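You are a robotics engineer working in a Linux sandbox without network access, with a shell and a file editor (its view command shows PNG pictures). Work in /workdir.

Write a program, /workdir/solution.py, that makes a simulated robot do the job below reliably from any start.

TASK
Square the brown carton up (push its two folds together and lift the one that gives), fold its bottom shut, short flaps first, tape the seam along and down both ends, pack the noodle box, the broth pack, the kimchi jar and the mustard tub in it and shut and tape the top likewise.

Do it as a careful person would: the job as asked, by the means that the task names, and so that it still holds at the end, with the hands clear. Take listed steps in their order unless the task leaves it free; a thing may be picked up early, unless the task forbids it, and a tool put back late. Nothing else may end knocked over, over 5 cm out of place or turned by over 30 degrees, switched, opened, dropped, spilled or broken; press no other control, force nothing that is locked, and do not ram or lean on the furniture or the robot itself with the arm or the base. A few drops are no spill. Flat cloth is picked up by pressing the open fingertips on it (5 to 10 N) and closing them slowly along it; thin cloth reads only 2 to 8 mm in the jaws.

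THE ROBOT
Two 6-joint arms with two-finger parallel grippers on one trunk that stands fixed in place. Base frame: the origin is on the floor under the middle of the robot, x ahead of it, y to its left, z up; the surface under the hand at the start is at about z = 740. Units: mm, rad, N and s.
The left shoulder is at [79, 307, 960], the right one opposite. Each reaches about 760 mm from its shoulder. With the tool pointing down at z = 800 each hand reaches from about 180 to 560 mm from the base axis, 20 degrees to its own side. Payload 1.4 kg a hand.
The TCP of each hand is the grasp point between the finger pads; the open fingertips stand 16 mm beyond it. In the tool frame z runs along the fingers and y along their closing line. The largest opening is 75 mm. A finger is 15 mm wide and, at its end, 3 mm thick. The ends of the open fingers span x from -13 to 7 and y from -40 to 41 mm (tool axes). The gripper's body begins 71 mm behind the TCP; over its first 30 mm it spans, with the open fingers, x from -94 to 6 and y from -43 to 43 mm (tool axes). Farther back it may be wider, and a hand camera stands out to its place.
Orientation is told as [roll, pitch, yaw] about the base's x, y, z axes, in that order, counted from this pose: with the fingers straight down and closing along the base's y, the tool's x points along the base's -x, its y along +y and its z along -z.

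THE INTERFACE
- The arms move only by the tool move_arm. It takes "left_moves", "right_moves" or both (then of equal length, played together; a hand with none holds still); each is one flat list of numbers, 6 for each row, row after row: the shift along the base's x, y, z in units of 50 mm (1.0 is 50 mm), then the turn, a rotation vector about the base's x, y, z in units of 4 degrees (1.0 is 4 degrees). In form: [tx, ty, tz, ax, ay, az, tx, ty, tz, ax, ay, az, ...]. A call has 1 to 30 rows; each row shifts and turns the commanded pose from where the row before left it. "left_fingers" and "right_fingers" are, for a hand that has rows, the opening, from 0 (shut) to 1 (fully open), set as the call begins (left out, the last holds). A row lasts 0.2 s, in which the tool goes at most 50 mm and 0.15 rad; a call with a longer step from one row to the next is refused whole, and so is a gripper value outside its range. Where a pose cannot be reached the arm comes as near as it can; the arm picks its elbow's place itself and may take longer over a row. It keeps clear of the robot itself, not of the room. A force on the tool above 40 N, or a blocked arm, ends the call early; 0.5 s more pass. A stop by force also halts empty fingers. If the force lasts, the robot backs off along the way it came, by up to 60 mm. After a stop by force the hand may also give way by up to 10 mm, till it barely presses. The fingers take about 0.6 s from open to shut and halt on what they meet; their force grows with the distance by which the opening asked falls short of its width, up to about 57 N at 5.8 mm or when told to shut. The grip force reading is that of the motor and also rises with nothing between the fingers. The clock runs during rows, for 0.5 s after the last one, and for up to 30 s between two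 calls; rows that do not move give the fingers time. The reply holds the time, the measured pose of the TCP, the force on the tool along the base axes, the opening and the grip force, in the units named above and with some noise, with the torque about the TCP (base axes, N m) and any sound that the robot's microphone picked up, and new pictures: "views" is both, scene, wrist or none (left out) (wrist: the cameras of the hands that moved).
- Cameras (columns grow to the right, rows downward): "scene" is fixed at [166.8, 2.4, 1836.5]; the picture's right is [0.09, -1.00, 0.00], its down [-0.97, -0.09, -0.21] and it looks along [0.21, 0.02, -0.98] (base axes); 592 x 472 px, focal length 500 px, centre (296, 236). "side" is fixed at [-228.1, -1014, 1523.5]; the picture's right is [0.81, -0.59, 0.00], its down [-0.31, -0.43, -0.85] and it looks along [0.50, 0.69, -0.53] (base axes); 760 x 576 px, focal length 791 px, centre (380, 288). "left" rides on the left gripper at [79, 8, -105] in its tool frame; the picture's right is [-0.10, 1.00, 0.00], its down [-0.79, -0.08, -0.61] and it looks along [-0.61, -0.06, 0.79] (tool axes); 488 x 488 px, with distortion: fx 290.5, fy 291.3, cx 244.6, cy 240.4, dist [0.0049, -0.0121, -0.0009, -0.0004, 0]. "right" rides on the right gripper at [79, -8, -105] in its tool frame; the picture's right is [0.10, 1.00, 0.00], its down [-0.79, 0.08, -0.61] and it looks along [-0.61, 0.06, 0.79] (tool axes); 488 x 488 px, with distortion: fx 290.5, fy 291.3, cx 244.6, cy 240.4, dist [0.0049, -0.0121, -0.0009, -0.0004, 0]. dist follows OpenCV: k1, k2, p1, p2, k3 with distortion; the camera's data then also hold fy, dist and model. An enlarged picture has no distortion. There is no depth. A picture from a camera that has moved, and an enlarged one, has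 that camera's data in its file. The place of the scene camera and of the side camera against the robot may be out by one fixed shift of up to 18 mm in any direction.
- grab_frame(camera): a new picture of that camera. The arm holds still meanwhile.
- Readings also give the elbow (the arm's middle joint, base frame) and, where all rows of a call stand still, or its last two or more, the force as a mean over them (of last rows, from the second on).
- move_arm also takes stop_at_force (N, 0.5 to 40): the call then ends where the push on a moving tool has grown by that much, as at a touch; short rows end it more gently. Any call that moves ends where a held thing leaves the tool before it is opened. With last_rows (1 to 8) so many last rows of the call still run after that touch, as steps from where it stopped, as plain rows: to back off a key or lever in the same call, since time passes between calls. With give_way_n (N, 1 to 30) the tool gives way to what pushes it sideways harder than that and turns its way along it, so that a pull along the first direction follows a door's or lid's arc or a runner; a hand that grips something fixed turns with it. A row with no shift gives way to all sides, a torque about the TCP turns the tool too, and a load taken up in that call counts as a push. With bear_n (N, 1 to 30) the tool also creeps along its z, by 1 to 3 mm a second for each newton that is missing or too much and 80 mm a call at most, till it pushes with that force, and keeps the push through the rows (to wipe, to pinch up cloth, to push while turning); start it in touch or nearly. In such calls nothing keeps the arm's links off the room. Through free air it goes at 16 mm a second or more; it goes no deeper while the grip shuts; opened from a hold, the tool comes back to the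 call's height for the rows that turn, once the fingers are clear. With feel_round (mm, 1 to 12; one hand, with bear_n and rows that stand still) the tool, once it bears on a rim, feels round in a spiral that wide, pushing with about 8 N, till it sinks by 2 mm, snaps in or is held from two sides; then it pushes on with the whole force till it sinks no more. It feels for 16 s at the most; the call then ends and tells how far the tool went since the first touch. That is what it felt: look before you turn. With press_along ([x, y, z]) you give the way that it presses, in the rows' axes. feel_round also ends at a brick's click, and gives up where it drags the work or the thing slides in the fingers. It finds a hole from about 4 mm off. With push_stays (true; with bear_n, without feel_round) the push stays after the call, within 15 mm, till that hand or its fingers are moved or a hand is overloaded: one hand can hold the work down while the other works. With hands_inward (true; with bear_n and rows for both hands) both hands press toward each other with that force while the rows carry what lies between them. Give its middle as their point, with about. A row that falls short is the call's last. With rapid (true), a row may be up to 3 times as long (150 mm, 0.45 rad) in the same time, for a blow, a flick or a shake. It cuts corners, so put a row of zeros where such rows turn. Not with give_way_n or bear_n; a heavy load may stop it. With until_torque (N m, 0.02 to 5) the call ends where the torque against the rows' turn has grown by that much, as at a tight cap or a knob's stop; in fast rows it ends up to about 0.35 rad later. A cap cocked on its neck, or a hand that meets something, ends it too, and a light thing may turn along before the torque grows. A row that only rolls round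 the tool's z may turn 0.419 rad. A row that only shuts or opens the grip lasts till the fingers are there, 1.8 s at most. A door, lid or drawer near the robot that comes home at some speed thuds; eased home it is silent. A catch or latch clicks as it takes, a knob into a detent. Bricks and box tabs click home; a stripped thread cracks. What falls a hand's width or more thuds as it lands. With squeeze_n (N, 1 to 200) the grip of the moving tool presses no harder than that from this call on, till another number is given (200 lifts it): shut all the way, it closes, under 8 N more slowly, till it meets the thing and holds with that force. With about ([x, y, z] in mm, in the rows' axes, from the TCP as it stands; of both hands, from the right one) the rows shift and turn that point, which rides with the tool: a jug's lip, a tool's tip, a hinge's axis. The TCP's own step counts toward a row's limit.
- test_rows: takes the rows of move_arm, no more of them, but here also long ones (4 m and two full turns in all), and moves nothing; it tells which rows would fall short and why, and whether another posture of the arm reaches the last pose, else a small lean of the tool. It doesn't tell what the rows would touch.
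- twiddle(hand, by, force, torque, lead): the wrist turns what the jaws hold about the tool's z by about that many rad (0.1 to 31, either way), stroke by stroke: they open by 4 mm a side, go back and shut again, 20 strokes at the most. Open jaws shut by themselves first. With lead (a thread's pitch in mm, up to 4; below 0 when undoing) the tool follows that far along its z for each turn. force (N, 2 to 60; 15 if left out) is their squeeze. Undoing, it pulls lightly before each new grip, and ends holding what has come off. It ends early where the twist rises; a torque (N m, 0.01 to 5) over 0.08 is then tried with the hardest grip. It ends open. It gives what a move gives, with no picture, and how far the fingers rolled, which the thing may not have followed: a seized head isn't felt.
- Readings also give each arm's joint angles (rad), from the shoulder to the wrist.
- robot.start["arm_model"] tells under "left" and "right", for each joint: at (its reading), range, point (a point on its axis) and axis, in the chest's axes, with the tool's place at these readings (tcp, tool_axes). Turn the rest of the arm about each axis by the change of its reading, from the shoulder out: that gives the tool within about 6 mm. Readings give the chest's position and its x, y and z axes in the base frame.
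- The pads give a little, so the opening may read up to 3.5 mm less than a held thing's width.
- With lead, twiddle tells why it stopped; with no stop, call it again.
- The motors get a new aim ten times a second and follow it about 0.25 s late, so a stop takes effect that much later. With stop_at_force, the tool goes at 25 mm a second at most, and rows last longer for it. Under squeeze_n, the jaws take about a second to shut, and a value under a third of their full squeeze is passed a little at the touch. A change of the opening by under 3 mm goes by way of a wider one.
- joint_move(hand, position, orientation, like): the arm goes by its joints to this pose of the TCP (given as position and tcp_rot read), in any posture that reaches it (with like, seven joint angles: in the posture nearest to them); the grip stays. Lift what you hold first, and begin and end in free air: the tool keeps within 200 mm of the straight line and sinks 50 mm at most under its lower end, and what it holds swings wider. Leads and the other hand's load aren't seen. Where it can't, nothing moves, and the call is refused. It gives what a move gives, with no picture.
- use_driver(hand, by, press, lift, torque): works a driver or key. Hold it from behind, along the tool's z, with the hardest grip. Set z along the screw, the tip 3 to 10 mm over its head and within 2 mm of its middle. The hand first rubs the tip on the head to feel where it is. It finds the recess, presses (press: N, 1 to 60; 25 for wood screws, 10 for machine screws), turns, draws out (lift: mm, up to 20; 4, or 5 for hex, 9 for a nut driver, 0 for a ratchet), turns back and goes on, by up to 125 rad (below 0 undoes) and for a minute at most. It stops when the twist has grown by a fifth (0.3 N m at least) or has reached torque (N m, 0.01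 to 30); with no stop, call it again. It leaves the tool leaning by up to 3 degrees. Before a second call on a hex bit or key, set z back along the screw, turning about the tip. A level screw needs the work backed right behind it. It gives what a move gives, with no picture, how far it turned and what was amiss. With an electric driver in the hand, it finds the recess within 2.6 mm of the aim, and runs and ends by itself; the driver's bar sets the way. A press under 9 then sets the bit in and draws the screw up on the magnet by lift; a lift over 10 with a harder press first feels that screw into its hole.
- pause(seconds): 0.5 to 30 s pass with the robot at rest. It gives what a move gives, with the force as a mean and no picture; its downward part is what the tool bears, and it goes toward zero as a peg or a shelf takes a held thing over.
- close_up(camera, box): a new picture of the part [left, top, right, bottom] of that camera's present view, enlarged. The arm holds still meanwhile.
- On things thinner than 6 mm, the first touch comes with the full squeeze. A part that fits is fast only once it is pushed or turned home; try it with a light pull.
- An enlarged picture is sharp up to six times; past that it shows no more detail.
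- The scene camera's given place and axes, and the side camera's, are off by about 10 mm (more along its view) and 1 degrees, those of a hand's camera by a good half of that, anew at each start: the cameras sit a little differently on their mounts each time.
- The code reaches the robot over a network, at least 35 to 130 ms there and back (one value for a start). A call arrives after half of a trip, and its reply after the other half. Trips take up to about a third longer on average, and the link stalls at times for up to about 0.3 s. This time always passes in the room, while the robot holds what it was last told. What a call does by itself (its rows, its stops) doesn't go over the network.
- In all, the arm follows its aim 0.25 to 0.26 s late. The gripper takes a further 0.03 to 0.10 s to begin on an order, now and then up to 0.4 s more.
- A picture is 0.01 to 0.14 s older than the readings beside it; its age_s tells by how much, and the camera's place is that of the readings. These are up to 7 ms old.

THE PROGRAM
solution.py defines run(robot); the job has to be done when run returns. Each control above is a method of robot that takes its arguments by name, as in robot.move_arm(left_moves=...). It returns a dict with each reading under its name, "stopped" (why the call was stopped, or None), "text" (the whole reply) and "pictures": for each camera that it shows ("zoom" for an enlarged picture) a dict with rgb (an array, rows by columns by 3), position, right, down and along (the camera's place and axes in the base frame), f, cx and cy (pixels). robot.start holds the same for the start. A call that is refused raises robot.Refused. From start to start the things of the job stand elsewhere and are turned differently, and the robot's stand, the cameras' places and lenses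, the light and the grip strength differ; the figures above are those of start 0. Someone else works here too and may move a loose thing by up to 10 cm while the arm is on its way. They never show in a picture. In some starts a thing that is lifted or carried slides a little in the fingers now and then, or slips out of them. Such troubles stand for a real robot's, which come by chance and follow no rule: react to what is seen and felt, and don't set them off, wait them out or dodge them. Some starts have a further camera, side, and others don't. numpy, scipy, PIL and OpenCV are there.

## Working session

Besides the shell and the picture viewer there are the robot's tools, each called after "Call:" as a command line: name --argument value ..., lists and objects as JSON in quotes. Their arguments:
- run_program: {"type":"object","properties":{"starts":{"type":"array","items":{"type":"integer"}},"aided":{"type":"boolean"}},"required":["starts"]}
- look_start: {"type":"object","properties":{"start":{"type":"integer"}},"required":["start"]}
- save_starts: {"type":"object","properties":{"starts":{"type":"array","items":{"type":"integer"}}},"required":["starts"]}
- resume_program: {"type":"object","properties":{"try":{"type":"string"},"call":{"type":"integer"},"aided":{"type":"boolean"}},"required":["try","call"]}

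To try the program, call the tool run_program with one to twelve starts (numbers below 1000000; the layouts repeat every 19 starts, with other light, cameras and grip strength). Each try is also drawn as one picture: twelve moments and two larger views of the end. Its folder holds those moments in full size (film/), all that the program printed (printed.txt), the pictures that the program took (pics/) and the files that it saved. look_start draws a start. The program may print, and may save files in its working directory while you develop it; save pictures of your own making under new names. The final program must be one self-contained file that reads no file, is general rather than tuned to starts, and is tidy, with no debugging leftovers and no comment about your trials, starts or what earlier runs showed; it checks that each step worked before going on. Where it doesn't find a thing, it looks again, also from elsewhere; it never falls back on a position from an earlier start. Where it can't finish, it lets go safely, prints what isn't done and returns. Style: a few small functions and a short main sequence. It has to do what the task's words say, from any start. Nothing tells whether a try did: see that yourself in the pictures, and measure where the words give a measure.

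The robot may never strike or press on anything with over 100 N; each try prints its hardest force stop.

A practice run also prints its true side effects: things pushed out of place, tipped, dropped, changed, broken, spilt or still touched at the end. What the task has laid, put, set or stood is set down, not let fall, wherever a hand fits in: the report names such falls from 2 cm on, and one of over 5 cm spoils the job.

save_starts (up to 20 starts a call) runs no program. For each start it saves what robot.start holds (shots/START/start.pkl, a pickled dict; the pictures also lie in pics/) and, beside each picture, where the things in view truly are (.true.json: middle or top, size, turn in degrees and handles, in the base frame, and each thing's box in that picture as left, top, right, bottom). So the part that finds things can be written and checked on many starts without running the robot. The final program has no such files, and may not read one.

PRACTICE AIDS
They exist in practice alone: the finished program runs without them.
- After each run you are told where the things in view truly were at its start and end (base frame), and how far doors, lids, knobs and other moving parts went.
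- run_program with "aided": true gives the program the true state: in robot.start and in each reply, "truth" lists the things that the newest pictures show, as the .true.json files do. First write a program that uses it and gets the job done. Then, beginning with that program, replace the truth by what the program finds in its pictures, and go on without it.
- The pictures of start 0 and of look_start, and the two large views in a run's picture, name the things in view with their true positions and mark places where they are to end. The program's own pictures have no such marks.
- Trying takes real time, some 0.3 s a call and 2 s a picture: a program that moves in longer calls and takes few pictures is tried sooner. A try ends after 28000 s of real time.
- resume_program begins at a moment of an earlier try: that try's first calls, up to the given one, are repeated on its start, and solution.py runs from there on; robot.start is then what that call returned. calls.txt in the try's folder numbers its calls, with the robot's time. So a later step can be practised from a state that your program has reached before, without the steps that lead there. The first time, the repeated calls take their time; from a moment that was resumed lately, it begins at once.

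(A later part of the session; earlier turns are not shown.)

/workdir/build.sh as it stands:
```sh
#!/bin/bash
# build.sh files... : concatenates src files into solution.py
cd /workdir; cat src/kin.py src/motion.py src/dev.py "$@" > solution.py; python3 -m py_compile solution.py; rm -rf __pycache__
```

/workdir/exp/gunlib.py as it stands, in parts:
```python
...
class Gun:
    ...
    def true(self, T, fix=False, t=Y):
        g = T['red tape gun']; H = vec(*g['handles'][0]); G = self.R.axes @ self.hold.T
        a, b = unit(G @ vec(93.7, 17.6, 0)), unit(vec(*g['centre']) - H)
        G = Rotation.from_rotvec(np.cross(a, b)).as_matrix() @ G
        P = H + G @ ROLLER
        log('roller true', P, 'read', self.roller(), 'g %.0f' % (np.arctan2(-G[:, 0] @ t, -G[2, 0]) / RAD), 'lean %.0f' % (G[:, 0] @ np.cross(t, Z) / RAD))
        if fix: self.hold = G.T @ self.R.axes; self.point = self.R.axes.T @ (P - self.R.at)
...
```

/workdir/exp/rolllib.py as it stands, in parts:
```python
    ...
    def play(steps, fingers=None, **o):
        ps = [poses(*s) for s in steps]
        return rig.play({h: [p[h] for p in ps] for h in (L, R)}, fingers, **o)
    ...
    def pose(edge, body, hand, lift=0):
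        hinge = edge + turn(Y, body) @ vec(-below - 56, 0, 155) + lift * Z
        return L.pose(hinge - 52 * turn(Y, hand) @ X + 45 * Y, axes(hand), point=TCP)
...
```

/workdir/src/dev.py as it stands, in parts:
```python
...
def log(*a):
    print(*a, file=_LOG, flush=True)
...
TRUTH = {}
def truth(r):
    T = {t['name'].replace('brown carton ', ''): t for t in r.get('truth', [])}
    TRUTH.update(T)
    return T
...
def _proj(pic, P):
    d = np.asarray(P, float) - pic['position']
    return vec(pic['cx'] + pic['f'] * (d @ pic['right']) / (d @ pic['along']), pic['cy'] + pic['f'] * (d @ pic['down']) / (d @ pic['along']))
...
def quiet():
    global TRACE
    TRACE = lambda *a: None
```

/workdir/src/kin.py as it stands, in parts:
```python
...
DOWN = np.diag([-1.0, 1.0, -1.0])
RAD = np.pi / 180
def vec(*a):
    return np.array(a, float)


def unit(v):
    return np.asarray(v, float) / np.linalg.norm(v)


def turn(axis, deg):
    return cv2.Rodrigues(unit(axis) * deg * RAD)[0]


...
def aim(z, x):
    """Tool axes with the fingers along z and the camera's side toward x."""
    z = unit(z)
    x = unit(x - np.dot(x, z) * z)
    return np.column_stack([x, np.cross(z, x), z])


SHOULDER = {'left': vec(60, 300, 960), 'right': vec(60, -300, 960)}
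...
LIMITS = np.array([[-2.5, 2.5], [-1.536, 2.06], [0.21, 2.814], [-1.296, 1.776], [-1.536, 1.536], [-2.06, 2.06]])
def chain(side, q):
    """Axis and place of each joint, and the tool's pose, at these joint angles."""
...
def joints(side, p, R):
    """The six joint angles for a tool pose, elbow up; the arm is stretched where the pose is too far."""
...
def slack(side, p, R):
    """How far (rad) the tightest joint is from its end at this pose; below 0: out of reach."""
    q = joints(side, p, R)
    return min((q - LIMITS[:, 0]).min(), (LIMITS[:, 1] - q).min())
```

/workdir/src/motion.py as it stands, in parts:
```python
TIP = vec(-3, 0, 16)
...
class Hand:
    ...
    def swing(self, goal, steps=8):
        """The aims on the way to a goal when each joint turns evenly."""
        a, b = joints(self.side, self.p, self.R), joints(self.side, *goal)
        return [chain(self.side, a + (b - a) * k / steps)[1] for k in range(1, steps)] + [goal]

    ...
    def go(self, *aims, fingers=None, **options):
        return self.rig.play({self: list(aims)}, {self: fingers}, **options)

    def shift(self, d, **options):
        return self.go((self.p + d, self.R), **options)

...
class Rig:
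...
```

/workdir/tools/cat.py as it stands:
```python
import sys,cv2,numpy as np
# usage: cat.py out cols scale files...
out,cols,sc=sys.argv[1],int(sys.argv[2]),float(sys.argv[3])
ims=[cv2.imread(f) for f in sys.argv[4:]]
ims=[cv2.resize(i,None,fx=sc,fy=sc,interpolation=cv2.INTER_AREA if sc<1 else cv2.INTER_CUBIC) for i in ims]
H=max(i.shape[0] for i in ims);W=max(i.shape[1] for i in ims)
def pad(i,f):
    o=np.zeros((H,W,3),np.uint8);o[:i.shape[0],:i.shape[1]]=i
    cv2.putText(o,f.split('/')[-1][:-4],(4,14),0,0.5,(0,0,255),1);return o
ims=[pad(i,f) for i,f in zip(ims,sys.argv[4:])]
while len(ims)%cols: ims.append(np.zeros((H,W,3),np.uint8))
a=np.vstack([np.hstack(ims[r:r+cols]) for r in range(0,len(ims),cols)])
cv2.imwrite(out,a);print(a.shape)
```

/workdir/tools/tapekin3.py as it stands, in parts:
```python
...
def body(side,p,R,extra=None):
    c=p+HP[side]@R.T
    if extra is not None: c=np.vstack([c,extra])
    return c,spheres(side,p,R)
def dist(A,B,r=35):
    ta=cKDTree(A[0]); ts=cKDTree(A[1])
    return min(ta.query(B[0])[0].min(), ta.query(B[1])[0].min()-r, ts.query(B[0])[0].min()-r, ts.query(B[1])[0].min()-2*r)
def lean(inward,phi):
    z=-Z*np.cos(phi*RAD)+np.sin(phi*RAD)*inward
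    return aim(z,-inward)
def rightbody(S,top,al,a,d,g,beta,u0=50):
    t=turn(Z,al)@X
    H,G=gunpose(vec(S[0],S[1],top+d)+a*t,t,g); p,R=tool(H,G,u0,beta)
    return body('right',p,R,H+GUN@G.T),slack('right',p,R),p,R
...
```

```bash
cd /workdir
python3 tools/cat.py view/a.png 5 0.62 $(for n in $(seq 0 18); do echo shots/$n/pics/000_scene.png; done); python3 - <<'E'
import pickle,numpy as np
np.set_printoptions(precision=2,suppress=True)
for n in range(19):
    s=pickle.load(open(f'/workdir/shots/{n}/start.pkl','rb')); p=s['pictures']['scene']
    print(n,np.round(p['position']),np.array(p['along']),round(p['f']),p['rgb'].shape[:2],[(k,v['rgb'].shape[0],round(v['f'])) for k,v in s['pictures'].items() if k in('left',)], np.round(s['left_position']),np.round(s['right_position']))
print(s['pictures']['left'].keys())
E
```

```text
(1172, 1835, 3)
0 [ 167.    2. 1836.] [ 0.21  0.02 -0.98] 500 (472, 592) [('left', 488, 290)] [296. 404. 966.] [ 362. -288.  968.]
1 [ 160.  166. 1778.] [ 0.22 -0.12 -0.97] 514 (472, 592) [('left', 488, 290)] [261. 462. 967.] [ 304. -139. 1011.]
2 [  66.  119. 1796.] [ 0.37 -0.14 -0.92] 595 (472, 592) [('left', 488, 290)] [304. 384. 966.] [ 275. -283.  988.]
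3 [ 117.  178. 1772.] [ 0.25 -0.33 -0.91] 615 (472, 592) [('left', 488, 290)] [292. 412. 965.] [ 335. -210.  968.]
4 [ 468.   72. 1828.] [-0.   -0.16 -0.99] 534 (472, 592) [('left', 488, 290)] [ 286.  425. 1000.] [ 319. -233. 1004.]
5 [ 186.  -84. 1719.] [ 0.27  0.1  -0.96] 542 (472, 592) [('left', 488, 290)] [288. 168. 993.] [ 318. -101.  968.]
6 [ 652.  118. 1682.] [-0.29 -0.15 -0.94] 498 (472, 592) [('left', 488, 290)] [328. 219. 968.] [268. -59. 968.]
7 [ 408.   32. 1847.] [ 0.01 -0.1  -1.  ] 528 (472, 592) [('left', 488, 290)] [ 286.  425. 1004.] [ 328. -220.  989.]
8 [ 649. -341. 1562.] [-0.31  0.46 -0.83] 475 (472, 592) [('left', 488, 290)] [322. 228. 968.] [273. -26. 968.]
9 [ 257. -174. 1716.] [ 0.16  0.07 -0.99] 563 (472, 592) [('left', 488, 290)] [320.  96. 968.] [ 371. -210.  968.]
10 [ 219.   56. 1698.] [ 0.23 -0.15 -0.96] 472 (472, 592) [('left', 488, 290)] [316. 107. 968.] [ 327. -222. 1004.]
11 [  71.  183. 1788.] [ 0.2  -0.31 -0.93] 648 (472, 592) [('left', 488, 290)] [300. 393. 964.] [ 309. -246.  968.]
12 [ 564.  -60. 1838.] [-0.12  0.05 -0.99] 502 (472, 592) [('left', 488, 290)] [282. 426. 966.] [ 350. -185.  968.]
13 [ -20.  326. 2070.] [ 0.35 -0.28 -0.9 ] 648 (472, 592) [('left', 488, 290)] [ 263.  456. 1018.] [ 349. -185.  968.]
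14 [ 133.  145. 1771.] [ 0.26 -0.02 -0.96] 577 (472, 592) [('left', 488, 290)] [ 250.  470. 1012.] [ 316. -108.  968.]
15 [ -42.  272. 2110.] [ 0.29 -0.19 -0.94] 648 (472, 592) [('left', 488, 290)] [248. 477. 968.] [266. -66. 998.]
16 [  61.   10. 1804.] [ 0.25  0.03 -0.97] 512 (472, 592) [('left', 488, 290)] [297. 406. 967.] [ 335. -210.  968.]
17 [ 105.  -54. 1723.] [ 0.13  0.04 -0.99] 487 (472, 592) [('left', 488, 290)] [322.  87. 968.] [ 321. -231.  967.]
18 [ 306.  -55. 2080.] [-0.04 -0.02 -1.  ] 648 (472, 592) [('left', 488, 290)] [319.  98. 968.] [ 295. -165. 1029.]
dict_keys(['position', 'right', 'down', 'along', 'f', 'cx', 'cy', 'fy', 'dist', 'model', 'age_s', 'rgb'])
```

View /workdir/view/a.png

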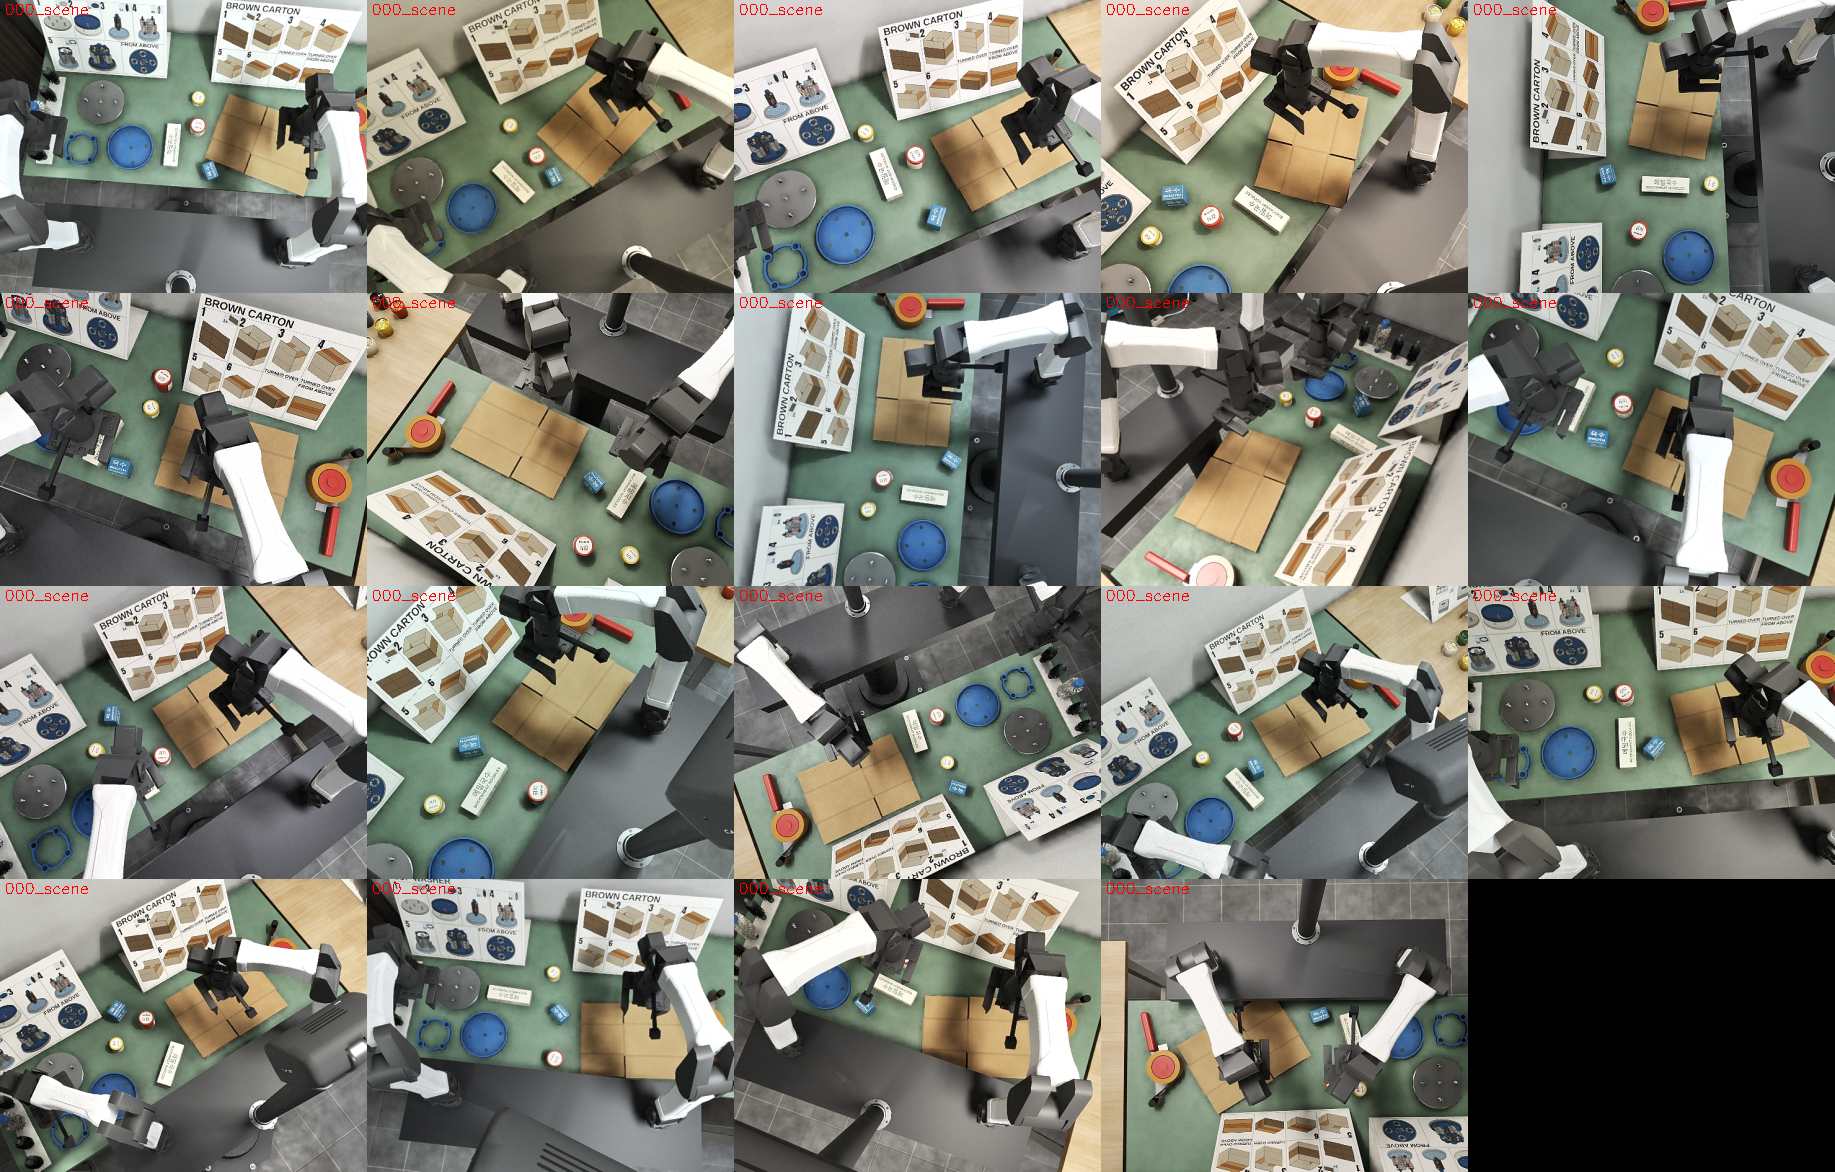

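```bash
cd /workdir && cat tools/tapekin4.py; cat tools/tapekin2.py | head -60; cat tools/plat.py | head -30
```

```text
import sys; sys.path.insert(0,'/workdir/tools')
from tapekin3 import *
import itertools
def search(S,al,beta,u0,offs,g=48):
    t=turn(Z,al)@X; n=-np.cross(Z,t)
    tops=(859,931)
    en={top:[rightbody(S,top,al,*k,beta,u0) for k in ((126,12,g),(126,-42,g),(126,-42,30))] for top in tops}
    sl=min(k[1] for top in tops for k in en[top])
    out=[]
    for a,b in offs:
        best=(-999,0,0,0)
        for d,phi,spin in itertools.product(range(-130,-29,20),(30,45,60,72),(0,60,-60,180)):
            R=lean(turn(Z,d)@X,phi); R=turn(R[:,2],spin)@R
            m=999
            for top in tops:
                p=vec(S[0],S[1],top)+a*t+b*n-R@TIP
                if slack('left',p,R)<0.12: m=-999;break
                L=body('left',p,R)
                if L[0][:,2].min()<top-25: m=-999;break
                m=min(m,min(dist(L,k[0]) for k in en[top]))
            best=max(best,(m,d,phi,spin))
        out.append('%s:%s'%((a,b),np.round(best).astype(int)))
    return sl,out
for al in (90,105,120,135):
    for S in ((400,-230),(400,-160),(400,-90),(460,-160),(460,-90)):
        sl,o=search(S,al,11,50,((-10,0),(-10,35),(60,35),(0,62),(70,62)))
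        print(al,S,'%.2f'%sl,' '.join(o),flush=True)
import sys; sys.path.insert(0,'/workdir/tools')
from coll import *
def gunpose(roller, t, g):
    u = -Z*np.cos(g*RAD) - t*np.sin(g*RAD); v = Z*np.sin(g*RAD) - t*np.cos(g*RAD)
    G = np.column_stack([u, v, np.cross(u, v)])
    return roller - G@vec(234,-35,0), G
def tool(H, G, u0, beta, rev=1):
    z = vec(np.sin(beta*RAD), 0, -np.cos(beta*RAD))
    return H + G@vec(u0,0,0), G@aim(z, X if rev else -X)
PH=((-126,-50,10),(-126,12,10),(0,12,25),(126,12,52),(126,-50,52),(126,-50,28))
def poses(S, top, al, beta, u0=50, rev=1):
    t = turn(Z, al)@X
    for a, d, g in PH:
        H, G = gunpose(vec(S[0],S[1],top+d)+a*t, t, g)
        yield H,G,tool(H,G,u0,beta,rev)
def worst(S, al, beta, u0=50, rev=1):
    best=(9,)
    for top in (859,931):
        for k,(H,G,(p,R)) in enumerate(poses(S,top,al,beta,u0,rev)):
            q=joints('right',p,R); m=np.minimum(q-LIMITS[:,0],LIMITS[:,1]-q)
            best=min(best,(m.min(),k,int(m.argmin())+1))
    return best
if __name__=='__main__':
  for beta in (-20,-5,11):
    print('beta',beta)
    for S in ((400,-160),(400,-90),(400,-20),(450,-160),(450,-90),(450,-20),(500,-160),(500,-90),(500,-20)):
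        print(S,' '.join('%d:%5.2f(p%d j%d)'%(al,*worst(S,al,beta)) for al in (120,135,150,165,180)))
import pickle,numpy as np
d=pickle.load(open('shots/0/start.pkl','rb'))['pictures']
def ray(p,u,v): return p['along']+p['right']*(u-p['cx'])/p['f']+p['down']*(v-p['cy'])/p['f']
def at(p,u,v,z): r=ray(p,u,v); return (p['position']+r*(z-p['position'][2])/r[2]).round()
for z in (850,870,890): print(z,at(d['scene'],75,327,z),at(d['scene'],498,358,z),at(d['side'],363,473,z),at(d['side'],122,196,z),at(d['side'],108,566,z))
print('table',at(d['scene'],38,282,740),at(d['scene'],530,318,740),at(d['scene'],100,55,740),at(d['side'],760,378,740),at(d['side'],690,576,740))
print('sheet',at(d['scene'],342,131,740),at(d['scene'],470,143,740),at(d['side'],645,400,740))
```

```bash
cd /workdir && sed -n 1,40p tools/tapekin3.py
```

```text
import sys; sys.path.insert(0,'/workdir/tools')
from coll import *
from tapekin2 import gunpose, tool
from scipy.spatial import cKDTree
HP={s:np.vstack(list(hand_parts(s,w).values()))[::3] for s,w in (('left',40),('right',22))}
def spheres(side,p,R):
    q=joints(side,p,R); h,_=chain(side,q)
    P=[h[1][1],h[2][1],h[3][1],h[4][1]]
    out=[]
    for a,b in zip(P,P[1:]):
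        out+=[a+(b-a)*k for k in np.linspace(0,1,int(np.linalg.norm(b-a)/20)+2)]
    ax,pl=h[4]
    out+=[pl+ax*k for k in (-50,-25,25,50)]
    return np.array(out)
_g=[(u,v,w) for u in np.arange(-57,73,10) for v in(-12,12) for w in(-15,15)]+[(130+54*np.cos(a),26+54*np.sin(a),w) for a in np.arange(0,6.28,.25) for w in (-29,0,29)]+[(u,v,w) for u in (200,220,240) for v in (-45,-25,-5) for w in (-29,29)]
GUN=np.array(_g,float)
def body(side,p,R,extra=None):
    c=p+HP[side]@R.T
    if extra is not None: c=np.vstack([c,extra])
    return c,spheres(side,p,R)
def dist(A,B,r=35):
    ta=cKDTree(A[0]); ts=cKDTree(A[1])
    return min(ta.query(B[0])[0].min(), ta.query(B[1])[0].min()-r, ts.query(B[0])[0].min()-r, ts.query(B[1])[0].min()-2*r)
def lean(inward,phi):
    z=-Z*np.cos(phi*RAD)+np.sin(phi*RAD)*inward
    return aim(z,-inward)
def rightbody(S,top,al,a,d,g,beta,u0=50):
    t=turn(Z,al)@X
    H,G=gunpose(vec(S[0],S[1],top+d)+a*t,t,g); p,R=tool(H,G,u0,beta)
    return body('right',p,R,H+GUN@G.T),slack('right',p,R),p,R
def best_left(S,top,al,Bs,a,dirs,phis=(30,45,58)):
    t=turn(Z,al)@X; best=(-999,)
    for d in dirs:
        for phi in phis:
            R=lean(turn(Z,d)@X,phi); p=vec(S[0],S[1],top)+a*t-R@TIP
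            s=slack('left',p,R)
            if s<0.12: continue
            L=body('left',p,R)
            best=max(best,(min(dist(L,B) for B in Bs),d,phi,s))
    return best
```

```bash
cd /workdir && cat > tools/tapekin5.py <<'E'
import sys; sys.path.insert(0,'/workdir/tools')
from tapekin3 import *
def plat(B):
    P=B[0]; d=np.linalg.norm(np.maximum(np.c_[P[:,0]-160,np.abs(P[:,1])-430,P[:,2]-860],0),axis=1).min()
    return d
def far(B):
    P=np.vstack([B[0],B[1]+35*X]); P=P[P[:,2]<1010]
    return (P[:,0]-(P[:,2]-740)*0.45).max()
def check(S,al,beta=22):
    t=turn(Z,al)@X; n=np.cross(Z,t); out=[]
    sr=sl=9; d1=d2=pl=999; fx=0; why=None
    for top in (859,927):
        K=[(-150,-50,10),(-123,-55,10),(-123,22,14),(-73,10,18),(-20,10,18),(55,10,40),(106,10,40),(140,22,50),(123,-20,50),(123,-60,50),(123,-60,30)]
        Bs=[rightbody(S,top,al,*k,beta) for k in K]
        for k,b in zip(K,Bs):
            if b[1]<sr: sr=b[1]; q=joints('right',b[2],b[3]); why=(k[0],top,int(np.minimum(q-LIMITS[:,0],LIMITS[:,1]-q).argmin())+1)
        pl=min(pl,min(plat(b[0]) for b in Bs)); fx=max(fx,max(far(b[0]) for b in Bs))
        R1=lean(-t,42); p1=vec(*S,top)+20*t-R1@TIP
        R2=lean(turn(Z,al+121)@X,42); p2=vec(*S,top)-35*t-20*n-R2@TIP
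        sl=min(sl,slack('left',p1,R1),slack('left',p2,R2))
        d1=min(d1,min(dist(body('left',p1,R1),b[0]) for b in Bs[:4])); d2=min(d2,min(dist(body('left',p2,R2),b[0]) for b in Bs[5:]))
    return '%5.2f%-15s L%5.2f d%3d/%3d pl%3d fx%3d'%(sr,str(why).replace(' ',''),sl,d1,d2,pl,fx)
for S in ((380,-130),(410,-130),(460,-130),(380,-190),(420,-190),(460,-190),(400,-240),(440,-240),(480,-240)):
    for al in (118,130,142,154): print(S,al,check(S,al))
E
python3 tools/tapekin5.py
```

```text
(380, -130) 118  0.34(140,859,5)     L-0.21 d 45/-31 pl 48 fx459
(380, -130) 130  0.42(140,859,5)     L-0.21 d 45/  6 pl 48 fx487
(380, -130) 142  0.40(123,859,3)     L 0.40 d 45/ 18 pl 44 fx515
(380, -130) 154  0.17(123,859,3)     L 0.68 d 45/ 18 pl 29 fx537
(410, -130) 118  0.40(140,859,5)     L-0.21 d 45/-32 pl 51 fx489
(410, -130) 130  0.50(140,859,5)     L-0.21 d 45/ -3 pl 48 fx517
(410, -130) 142  0.41(123,859,3)     L-0.06 d 45/ 18 pl 48 fx545
(410, -130) 154  0.15(123,859,3)     L 0.45 d 45/ 18 pl 48 fx567
(460, -130) 118  0.50(140,859,5)     L-0.21 d 45/-33 pl 77 fx539
(460, -130) 130  0.63(140,859,5)     L-0.21 d 45/-19 pl 66 fx567
(460, -130) 142  0.43(123,859,3)     L-0.21 d 45/ 18 pl 62 fx595
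(460, -130) 154  0.16(123,859,3)     L-0.21 d 45/ 18 pl 64 fx617
(380, -190) 118  0.35(140,859,5)     L-0.21 d 45/-31 pl 48 fx459
(380, -190) 130  0.41(123,859,3)     L-0.21 d 45/ 18 pl 48 fx487
(380, -190) 142  0.22(123,859,3)     L-0.21 d 45/ 18 pl 44 fx515
(380, -190) 154  0.02(123,859,3)     L 0.23 d 45/ 18 pl 29 fx537
(420, -190) 118  0.44(140,859,5)     L-0.21 d 45/-30 pl 56 fx499
(420, -190) 130  0.44(123,859,3)     L-0.21 d 45/ 13 pl 49 fx527
(420, -190) 142  0.20(123,859,3)     L-0.21 d 45/ 18 pl 48 fx555
(420, -190) 154 -0.01(123,859,3)     L-0.21 d 45/ 18 pl 48 fx577
(460, -190) 118  0.54(140,859,5)     L-0.21 d 45/-33 pl 77 fx539
(460, -190) 130  0.49(123,859,3)     L-0.21 d 45/  3 pl 66 fx567
(460, -190) 142  0.21(123,859,3)     L-0.21 d 45/ 18 pl 62 fx595
(460, -190) 154 -0.01(123,859,3)     L-0.21 d 45/ 18 pl 64 fx617
(400, -240) 118  0.42(140,859,5)     L-0.21 d 45/-22 pl 49 fx479
(400, -240) 130  0.29(123,859,3)     L-0.21 d 45/ 18 pl 48 fx507
(400, -240) 142  0.06(123,859,3)     L-0.21 d 45/ 18 pl 48 fx535
(400, -240) 154 -0.03(123,859,3)     L-0.21 d 45/ 18 pl 46 fx557
(440, -240) 118  0.52(123,859,3)     L-0.21 d 45/-32 pl 65 fx519
(440, -240) 130  0.29(123,859,3)     L-0.21 d 45/ 18 pl 56 fx547
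(440, -240) 142  0.05(123,859,3)     L-0.21 d 45/ 18 pl 52 fx575
(440, -240) 154 -0.06(123,859,3)     L-0.21 d 45/ 18 pl 53 fx597
(480, -240) 118  0.60(123,859,3)     L-0.21 d 45/-31 pl 92 fx559
(480, -240) 130  0.34(123,859,3)     L-0.21 d 45/ 11 pl 77 fx587
(480, -240) 142  0.08(123,859,3)     L-0.21 d 45/ 18 pl 72 fx615
(480, -240) 154 -0.06(123,859,3)     L-0.21 d 45/ 18 pl 74 fx637
```

```bash
cd /workdir && cat > tools/tapekin6.py <<'E'
import sys,itertools; sys.path.insert(0,'/workdir/tools')
from tapekin3 import *
K6=vec(400,400,400,13,10.5,10)*1000
def bent_slack(side,P,R,push):
    p=P-R@TIP; q=joints(side,p,R); h,_=chain(side,q)
    q2=q+vec(*[a@np.cross(P-pl,push) for a,pl in h])/K6
    return min(min((v-LIMITS[:,0]).min(),(LIMITS[:,1]-v).min()) for v in (q,q2))
def search(S,al,beta=22):
    t=turn(Z,al)@X; n=np.cross(Z,t)
    K=[(55,10,40),(106,10,40),(140,22,50),(123,-20,50),(123,-60,50),(123,-60,30)]
    Bs={top:[rightbody(S,top,al,*k,beta)[0] for k in K] for top in (859,927)}
    res=[]
    for (a,b),d,phi in itertools.product(((-35,-20),(-35,-45),(0,-45),(-60,-20)),range(-110,-50,10),(42,50)):
        R=lean(turn(Z,d)@X,phi)
        s=min(bent_slack('left',vec(*S,top)+a*t+b*n,R,-22*Z) for top in Bs)
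        if s<0.12: continue
        m=min(dist(body('left',vec(*S,top)+a*t+b*n-R@TIP,R),B) for top in Bs for B in Bs[top])
        res.append((round(m),a,b,d,phi,round(s,2)))
    res.sort(reverse=True)
    h1=[round(min(bent_slack('left',vec(*S,top)+a*t,lean(-t,phi),-22*Z) for top in Bs),2) for a,phi in ((20,42),(45,42),(20,50))]
    return h1,[r for r in res if r[4]==42][:1],[r for r in res if r[4]==50][:1]
for S in ((380,-130),(410,-130),(460,-100),(460,-130),(380,-170),(420,-170),(380,-200),(420,-200)):
    for al in (130,138,146): print(S,al,*search(S,al),flush=True)
E
time python3 tools/tapekin6.py | sed 's/np.float64//g'
```

```text
(380, -130) 130 [(0.92), (0.96), (1.09)] [(12, -35, -45, -100, 42, (0.17))] [(18, -35, -45, -100, 50, (0.49))]
(380, -130) 138 [(0.9), (0.94), (1.11)] [(25, -60, -20, -90, 42, (0.23))] [(29, -60, -20, -100, 50, (0.29))]
(380, -130) 146 [(0.87), (0.9), (1.08)] [(32, -60, -20, -90, 42, (0.28))] [(37, -60, -20, -100, 50, (0.32))]
(410, -130) 130 [(0.89), (0.93), (1.11)] [(3, 0, -45, -100, 42, (0.3))] [(6, -35, -45, -90, 50, (0.5))]
(410, -130) 138 [(0.88), (0.92), (1.1)] [(24, -35, -45, -90, 42, (0.21))] [(23, -60, -20, -90, 50, (0.31))]
(410, -130) 146 [(0.85), (0.89), (1.07)] [(25, -60, -20, -80, 42, (0.18))] [(28, -60, -20, -90, 50, (0.34))]
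(460, -100) 130 [(0.86), (0.91), (1.09)] [(-26, 0, -45, -90, 42, (0.22))] [(-19, 0, -45, -90, 50, (0.53))]
(460, -100) 138 [(0.86), (0.91), (1.09)] [(7, -35, -45, -70, 42, (0.35))] [(19, -35, -45, -90, 50, (0.17))]
(460, -100) 146 [(0.85), (0.89), (1.07)] [(23, -35, -45, -80, 42, (0.19))] [(23, -60, -20, -80, 50, (0.3))]
(460, -130) 130 [(0.81), (0.87), (1.05)] [(-16, 0, -45, -80, 42, (0.3))] [(-5, 0, -45, -90, 50, (0.39))]
(460, -130) 138 [(0.81), (0.87), (1.05)] [(8, -35, -45, -60, 42, (0.27))] [(16, -35, -45, -80, 50, (0.33))]
(460, -130) 146 [(0.78), (0.84), (1.02)] [(16, -35, -45, -70, 42, (0.19))] [(20, -35, -45, -80, 50, (0.4))]
(380, -170) 130 [(0.85), (0.9), (1.08)] [(13, -35, -45, -80, 42, (0.36))] [(19, -35, -45, -100, 50, (0.19))]
(380, -170) 138 [(0.83), (0.88), (1.06)] [(24, -35, -45, -90, 42, (0.2))] [(23, -60, -20, -90, 50, (0.29))]
(380, -170) 146 [(0.78), (0.83), (1.01)] [(23, -35, -45, -80, 42, (0.5))] [(28, -60, -20, -90, 50, (0.34))]
(420, -170) 130 [(0.8), (0.86), (1.04)] [(4, 0, -45, -90, 42, (0.16))] [(9, -35, -45, -80, 50, (0.39))]
(420, -170) 138 [(0.78), (0.84), (1.02)] [(13, -35, -45, -70, 42, (0.19))] [(19, -35, -45, -90, 50, (0.15))]
(420, -170) 146 [(0.73), (0.8), (0.98)] [(16, -35, -45, -70, 42, (0.29))] [(23, -60, -20, -80, 50, (0.16))]
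(380, -200) 130 [(0.79), (0.85), (1.03)] [(8, -35, -45, -70, 42, (0.2))] [(18, -35, -45, -90, 50, (0.28))]
(380, -200) 138 [(0.74), (0.82), (1.0)] [(13, -35, -45, -70, 42, (0.3))] [(19, -35, -45, -90, 50, (0.36))]
(380, -200) 146 [(0.67), (0.76), (0.93)] [(23, -35, -45, -80, 42, (0.24))] [(23, -60, -20, -80, 50, (0.3))]
(420, -200) 130 [(0.61), (0.8), (0.9)] [(3, 0, -45, -70, 42, (0.31))] [(5, -35, -20, -80, 50, (0.14))]
(420, -200) 138 [(0.58), (0.77), (0.87)] [(4, 0, -45, -80, 42, (0.23))] [(16, -35, -45, -80, 50, (0.19))]
(420, -200) 146 [(0.5), (0.7), (0.81)] [(4, 0, -45, -60, 42, (0.54))] [(20, -35, -45, -80, 50, (0.3))]
real	0m8.559s
user	0m8.670s
sys	0m0.047s
```

```bash
cd /workdir
cat > tools/camerr.py <<'E'
import sys,pickle,json; sys.path.insert(0,'/workdir/src')
from kin import *
from scipy.optimize import least_squares
np.set_printoptions(precision=1,suppress=True,linewidth=200)
for n in range(19):
    pic=pickle.load(open(f'shots/{n}/start.pkl','rb'))['pictures']['scene']
    T=json.load(open(f'shots/{n}/pics/000_scene.true.json'))['things']
    A=np.column_stack([pic['right'],pic['down'],pic['along']]); C=np.array(pic['position'])
    data=[]
    for t in T:
        if 'box' in t and 'size' in t and 'centre' in t and 'carton' not in t['name'] and 'gun' not in t['name']:
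            b=t['box']
            if min(b)<=1 or b[2]>=591 or b[3]>=471: continue
            P=np.array([(i,j,k) for i in(-.5,.5) for j in(-.5,.5) for k in(-.5,.5)])*t['size']@turn(Z,t['yaw']).T+t['centre']
            data.append((P,b,t['name']))
    def res(x):
        R=Rotation.from_rotvec(x[3:]*RAD).as_matrix()@A; out=[]
        for P,b,_ in data:
            l=(P-C-x[:3])@R; uv=l[:,:2]/l[:,2:]*pic['f']+(pic['cx'],pic['cy'])
            out+=list((np.r_[uv.min(0),uv.max(0)]-b)/0.5)
        return np.r_[out,x[:3]/15,x[3:]/1.]
    s=least_squares(res,np.zeros(6),loss='soft_l1'); x=s.x
    R=Rotation.from_rotvec(x[3:]*RAD).as_matrix()@A
    def err(P):
        ray=A@(R.T@(P-C-x[:3])); return (C+ray*(P[2]-C[2])/ray[2]-P)[:2]
    e0=err(vec(400,-150,840))
    print(n,len(data),'rms%.1f'%(np.std(s.fun[:-6])*.5),x,'e0',e0,'lo',err(vec(400,-150,740))-e0,'hi',err(vec(400,-150,1000))-e0,'left',err(vec(450,200,770))-e0,'right',err(vec(400,-450,740))-e0)
E
python3 tools/camerr.py
```

```text
0 5 rms6.7 [  6.4 -18.1  16.5   1.2   0.7  -1.3] e0 [5.7 3.2] lo [ 1.4 -2.3] hi [-2.3  3.7] left [-8.9 -5.4] right [ 9.4 -1.8]
1 7 rms10.4 [ 18.1  -8.3 117.1   0.7   2.4   0.2] e0 [-1.1 25.6] lo [ 6.2 -4. ] hi [-10.8   7.7] left [  0.5 -35.4] right [ 5.8 21.1]
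2 7 rms10.2 [ 57.6 -42.1  75.4   1.1   3.3  -0.6] e0 [-14.   39.5] lo [ 7.2 -2.9] hi [-12.1   5.2] left [ -2.3 -19.2] right [11.9  8.9]
3 4 rms4.2 [42.9 -3.9 13.1  0.3  2.2 -0.4] e0 [-5.2  0.8] lo [ 3.9 -0.6] hi [-6.2  1. ] left [ 0.2 -0.6] right [ 6.4 -1.2]
4 5 rms4.0 [19.9 -8.3 20.1  1.2 -0.   0.3] e0 [-20.6  -8.3] lo [-0.2 -2.4] hi [0.4 3.9] left [ 1.3 -7.8] right [-2.4 -1.1]
5 4 rms4.3 [ 1.7  4.2 13.1 -1.3 -0.  -0.6] e0 [-4.6 19.4] lo [0.3 2.2] hi [-0.7 -3.4] left [-2.2 -0.8] right [2.2 9. ]
6 5 rms4.1 [-12.3   1.6  23.8   0.2  -0.7  -0.5] e0 [ 9.8 -1. ] lo [-1.7 -1.1] hi [3.1 2.1] left [-4.6 -7.9] right [0.3 4.3]
7 5 rms2.3 [ 8.3 -6.  28.5 -0.1 -0.   1.6] e0 [-13.   13.6] lo [-0.1 -0.2] hi [0.2 0.5] left [  7.9 -10.7] right [-8.   7.8]
8 5 rms3.8 [ 14.8 -99.4  -5.8   4.3   0.7  -0.9] e0 [-3.9 35.8] lo [ 0.5 -6.6] hi [-0.1  9.9] left [  0.7 -29.4] right [-2.2 -1.8]
9 5 rms10.4 [ 13.2 -15.3  56.2   0.1   0.1  -0.7] e0 [-19.8  12.7] lo [0.9 0. ] hi [-1.9 -0.2] left [ -6.  -19.2] right [ 4.3 16.2]
10 5 rms19.2 [ 49.7 -48.2  53.6   2.1   3.5  -0.4] e0 [-1.7 24.5] lo [ 6.7 -4.3] hi [-11.    7.3] left [ -1.9 -18. ] right [10.6  1.9]
11 4 rms1.8 [26.8 -3.4 26.5  0.2  1.8 -0.3] e0 [0.1 7. ] lo [ 3.6 -0.9] hi [-6.   1.6] left [-0.2 -5.5] right [5.7 2.7]
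12 6 rms6.5 [ 7.9 -5.4 77.7  0.8  0.2 -0.8] e0 [ 9.  -4.6] lo [-0.7 -1.9] hi [1.6 3.3] left [ -7.8 -25.3] right [ 2.5 16.4]
13 5 rms6.7 [-0.2  6.2 97.8  0.5  1.7 -1.1] e0 [19.5 20.3] lo [ 4.8 -3. ] hi [-8.4  5.5] left [ -6.8 -21.5] right [11.3 12.7]
14 6 rms8.9 [17.5 -5.8 93.7 -0.5  1.8  1.1] e0 [-14.4  34.3] lo [ 5.1 -1.4] hi [-9.   3.4] left [  6.9 -30. ] right [-0.7 23.5]
15 7 rms10.3 [  9.5 -58.7  45.7   3.6   1.7   0.2] e0 [ 26.3 -22.2] lo [ 3.3 -6.5] hi [-5.3 10.5] left [-4.3 -5.5] right [  8.5 -15. ]
16 7 rms6.8 [  1.3 -12.6  80.1   0.2   1.4  -0.8] e0 [ 1.4 24. ] lo [ 4.5 -1.2] hi [-8.2  2.3] left [ -4.6 -22.7] right [ 8.8 17.2]
17 5 rms7.9 [ 1.2 -1.3 91.4 -1.2 -0.1 -1.6] e0 [-28.8  36.6] lo [2.5 1.3] hi [-5.3 -1.8] left [ -9.7 -27.4] right [ 8.7 29.6]
18 5 rms9.4 [19.7 -2.  54.9  0.4  1.2  0.4] e0 [ 2.4 -3.8] lo [ 2.3 -1. ] hi [-3.7  1.7] left [  1.8 -14.8] right [0.4 9.7]
```

```bash
cd /workdir && cat > /tmp/t.py <<'E'
import sys; sys.path.insert(0,'/workdir/src')
from kin import *
np.set_printoptions(precision=2,suppress=True)
for s,side in ((1,'left'),(-1,'right')):
  for q in ((s*1.0,-0.35,1.75,1.45,0,s*0.5),(s*1.1,-0.3,1.8,1.4,0,0),(s*1.0,-0.2,1.7,1.3,0,0),(s*1.0,-0.5,2.0,1.2,0,0)):
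    h,(p,R)=chain(side,np.array(q)); print(side,q,p.round(),R[:,2],'elbow',h[2][1].round(),'j4',h[3][1].round(),'cam',(p+R@vec(80,0,-122)).round(),'motor',(h[4][1]-82*h[4][0]).round())
E
python3 /tmp/t.py
```

```text
left (1.0, -0.35, 1.75, 1.45, 0, 0.5) [ 156.  488. 1010.] [ 0.16  0.24 -0.96] elbow [  22.  241. 1208.] j4 [ 156.  450. 1251.] cam [  68.  423. 1106.] motor [ 210.  534. 1204.]
left (1.1, -0.3, 1.8, 1.4, 0, 0) [154. 486. 986.] [ 0.11  0.21 -0.97] elbow [  34.  248. 1212.] j4 [ 148.  472. 1230.] cam [ 106.  390. 1086.] motor [ 192.  559. 1178.]
left (1.0, -0.2, 1.7, 1.3, 0, 0) [199. 517. 996.] [ 0.18  0.28 -0.94] elbow [  42.  273. 1219.] j4 [ 178.  484. 1237.] cam [ 137.  419. 1084.] motor [ 234.  570. 1194.]
left (1.0, -0.5, 2.0, 1.2, 0, 0) [172. 475. 974.] [ 0.23  0.36 -0.9 ] elbow [   2.  210. 1192.] j4 [ 138.  422. 1210.] cam [ 105.  370. 1050.] motor [ 195.  511. 1178.]
right (-1.0, -0.35, 1.75, 1.45, 0, -0.5) [ 156. -488. 1010.] [ 0.16 -0.24 -0.96] elbow [  22. -241. 1208.] j4 [ 156. -450. 1251.] cam [  68. -423. 1106.] motor [ 210. -534. 1204.]
right (-1.1, -0.3, 1.8, 1.4, 0, 0) [ 154. -486.  986.] [ 0.11 -0.21 -0.97] elbow [  34. -248. 1212.] j4 [ 148. -472. 1230.] cam [ 106. -390. 1086.] motor [ 192. -559. 1178.]
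right (-1.0, -0.2, 1.7, 1.3, 0, 0) [ 199. -517.  996.] [ 0.18 -0.28 -0.94] elbow [  42. -273. 1219.] j4 [ 178. -484. 1237.] cam [ 137. -419. 1084.] motor [ 234. -570. 1194.]
right (-1.0, -0.5, 2.0, 1.2, 0, 0) [ 172. -475.  974.] [ 0.23 -0.36 -0.9 ] elbow [   2. -210. 1192.] j4 [ 138. -422. 1210.] cam [ 105. -370. 1050.] motor [ 195. -511. 1178.]
```

```bash
cd /workdir && cat > exp/d1.py <<'E'
def within(side, P, R, point=TIP, margin=0.05):
    out = unit((P - SHOULDER[side]) * (1, 1, 0))
    for lean in range(0, 70, 3):
        Q = turn(np.cross(out, Z), lean) @ R
        if slack(side, P - Q @ point, Q) > margin: return Q
def park(rig):
    rig.play({h: h.swing(chain(h.side, vec(s * 1.1, -0.25, 1.65, 1.35, 0, 0))[1]) for h, s in ((rig.left, 1), (rig.right, -1))}, {rig.left: 1, rig.right: 1}, speed=240, spin=42)
def run(robot):
    quiet()
    rig = Rig(robot); L, R = rig.left, rig.right
    D = {}
    def keep(tag, r):
        D[tag] = {k: v for k, v in r.items() if k != 'text'}; truth(r)
    truth(robot.start)
    park(rig)
    keep('scene', robot.grab_frame(camera='scene'))
    b = TRUTH['back wall']; ax = -unit(b['axis']); side = np.cross(Z, ax); c = vec(*b['pivot']) + 185 * side; c[2] = 860
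    def sideways(h, P):
        out = unit((P - SHOULDER[h.side]) * (1, 1, 0))
        return aim(out * np.sin(60 * RAD) - Z * np.cos(60 * RAD), np.cross(out, Z) * (1 if h is R else -1))
    P = {L: c + 90 * Y, R: c - 60 * Y}
    P = {h: vec(max(p[0], 380), p[1], p[2]) for h, p in P.items()}
    log([slack(h.side, *h.pose(p, sideways(h, p))) for h, p in P.items()])
    log(rig.play({h: h.swing(h.pose(p + 60 * Z, sideways(h, p))) + [h.pose(p, sideways(h, p))] for h, p in P.items()}, {L: 0, R: 0}))
    pic = D['scene']['pictures']['scene']
    m = _proj(pic, (P[L] + P[R]) / 2); hw = 200 * pic['f'] / np.linalg.norm(c - pic['position'])
    keep('tips', robot.close_up(camera='scene', box=[float(v) for v in np.clip([m[0] - hw, m[1] - hw, m[0] + hw, m[1] + hw], 0, [592, 472, 592, 472])]))
    rig.play({h: [h.pose(p + 100 * Z, sideways(h, p))] for h, p in P.items()})
    park(rig)
    G = c - 330 * Y + 60 * X; G[2] = 900
    Q = within('right', G, turn(Z, -20) @ DOWN)
    R.go(*R.swing(R.pose(G, Q)))
    keep('gunfar', robot.grab_frame(camera='right'))
    if 'red tape gun' in TRUTH:
        g = TRUTH['red tape gun']; G = vec(*g['handles'][0]) + vec(25, 0, 70)
        R.go(R.pose(G, turn(Z, g['yaw']) @ DOWN), fingers=0.8)
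        keep('gun', robot.grab_frame(camera='right'))
        R.shift(100 * Z)
    park(rig)
    for name in ('noodle box', 'broth pack', 'kimchi jar', 'mustard tub'):
        if name not in TRUTH: continue
        t = TRUTH[name]; G = vec(*t['centre'][:2], 850)
        az = np.degrees(np.arctan2(G[1] - 300, G[0] - 60)); step = {'noodle box': 180, 'broth pack': 90}.get(name, 1)
        yaw = az + (t['yaw'] - az + step / 2) % step - step / 2
        Q = within('left', G, turn(Z, yaw) @ DOWN)
        if Q is None: continue
        L.go(*L.swing(L.pose(G, Q)), fingers=1)
        keep(name, robot.grab_frame(camera='left'))
    D['truth'] = dict(TRUTH)
    pickle.dump(D, open('data.pkl', 'wb'))
E
./build.sh exp/d1.py
```

```text
(no output)
```

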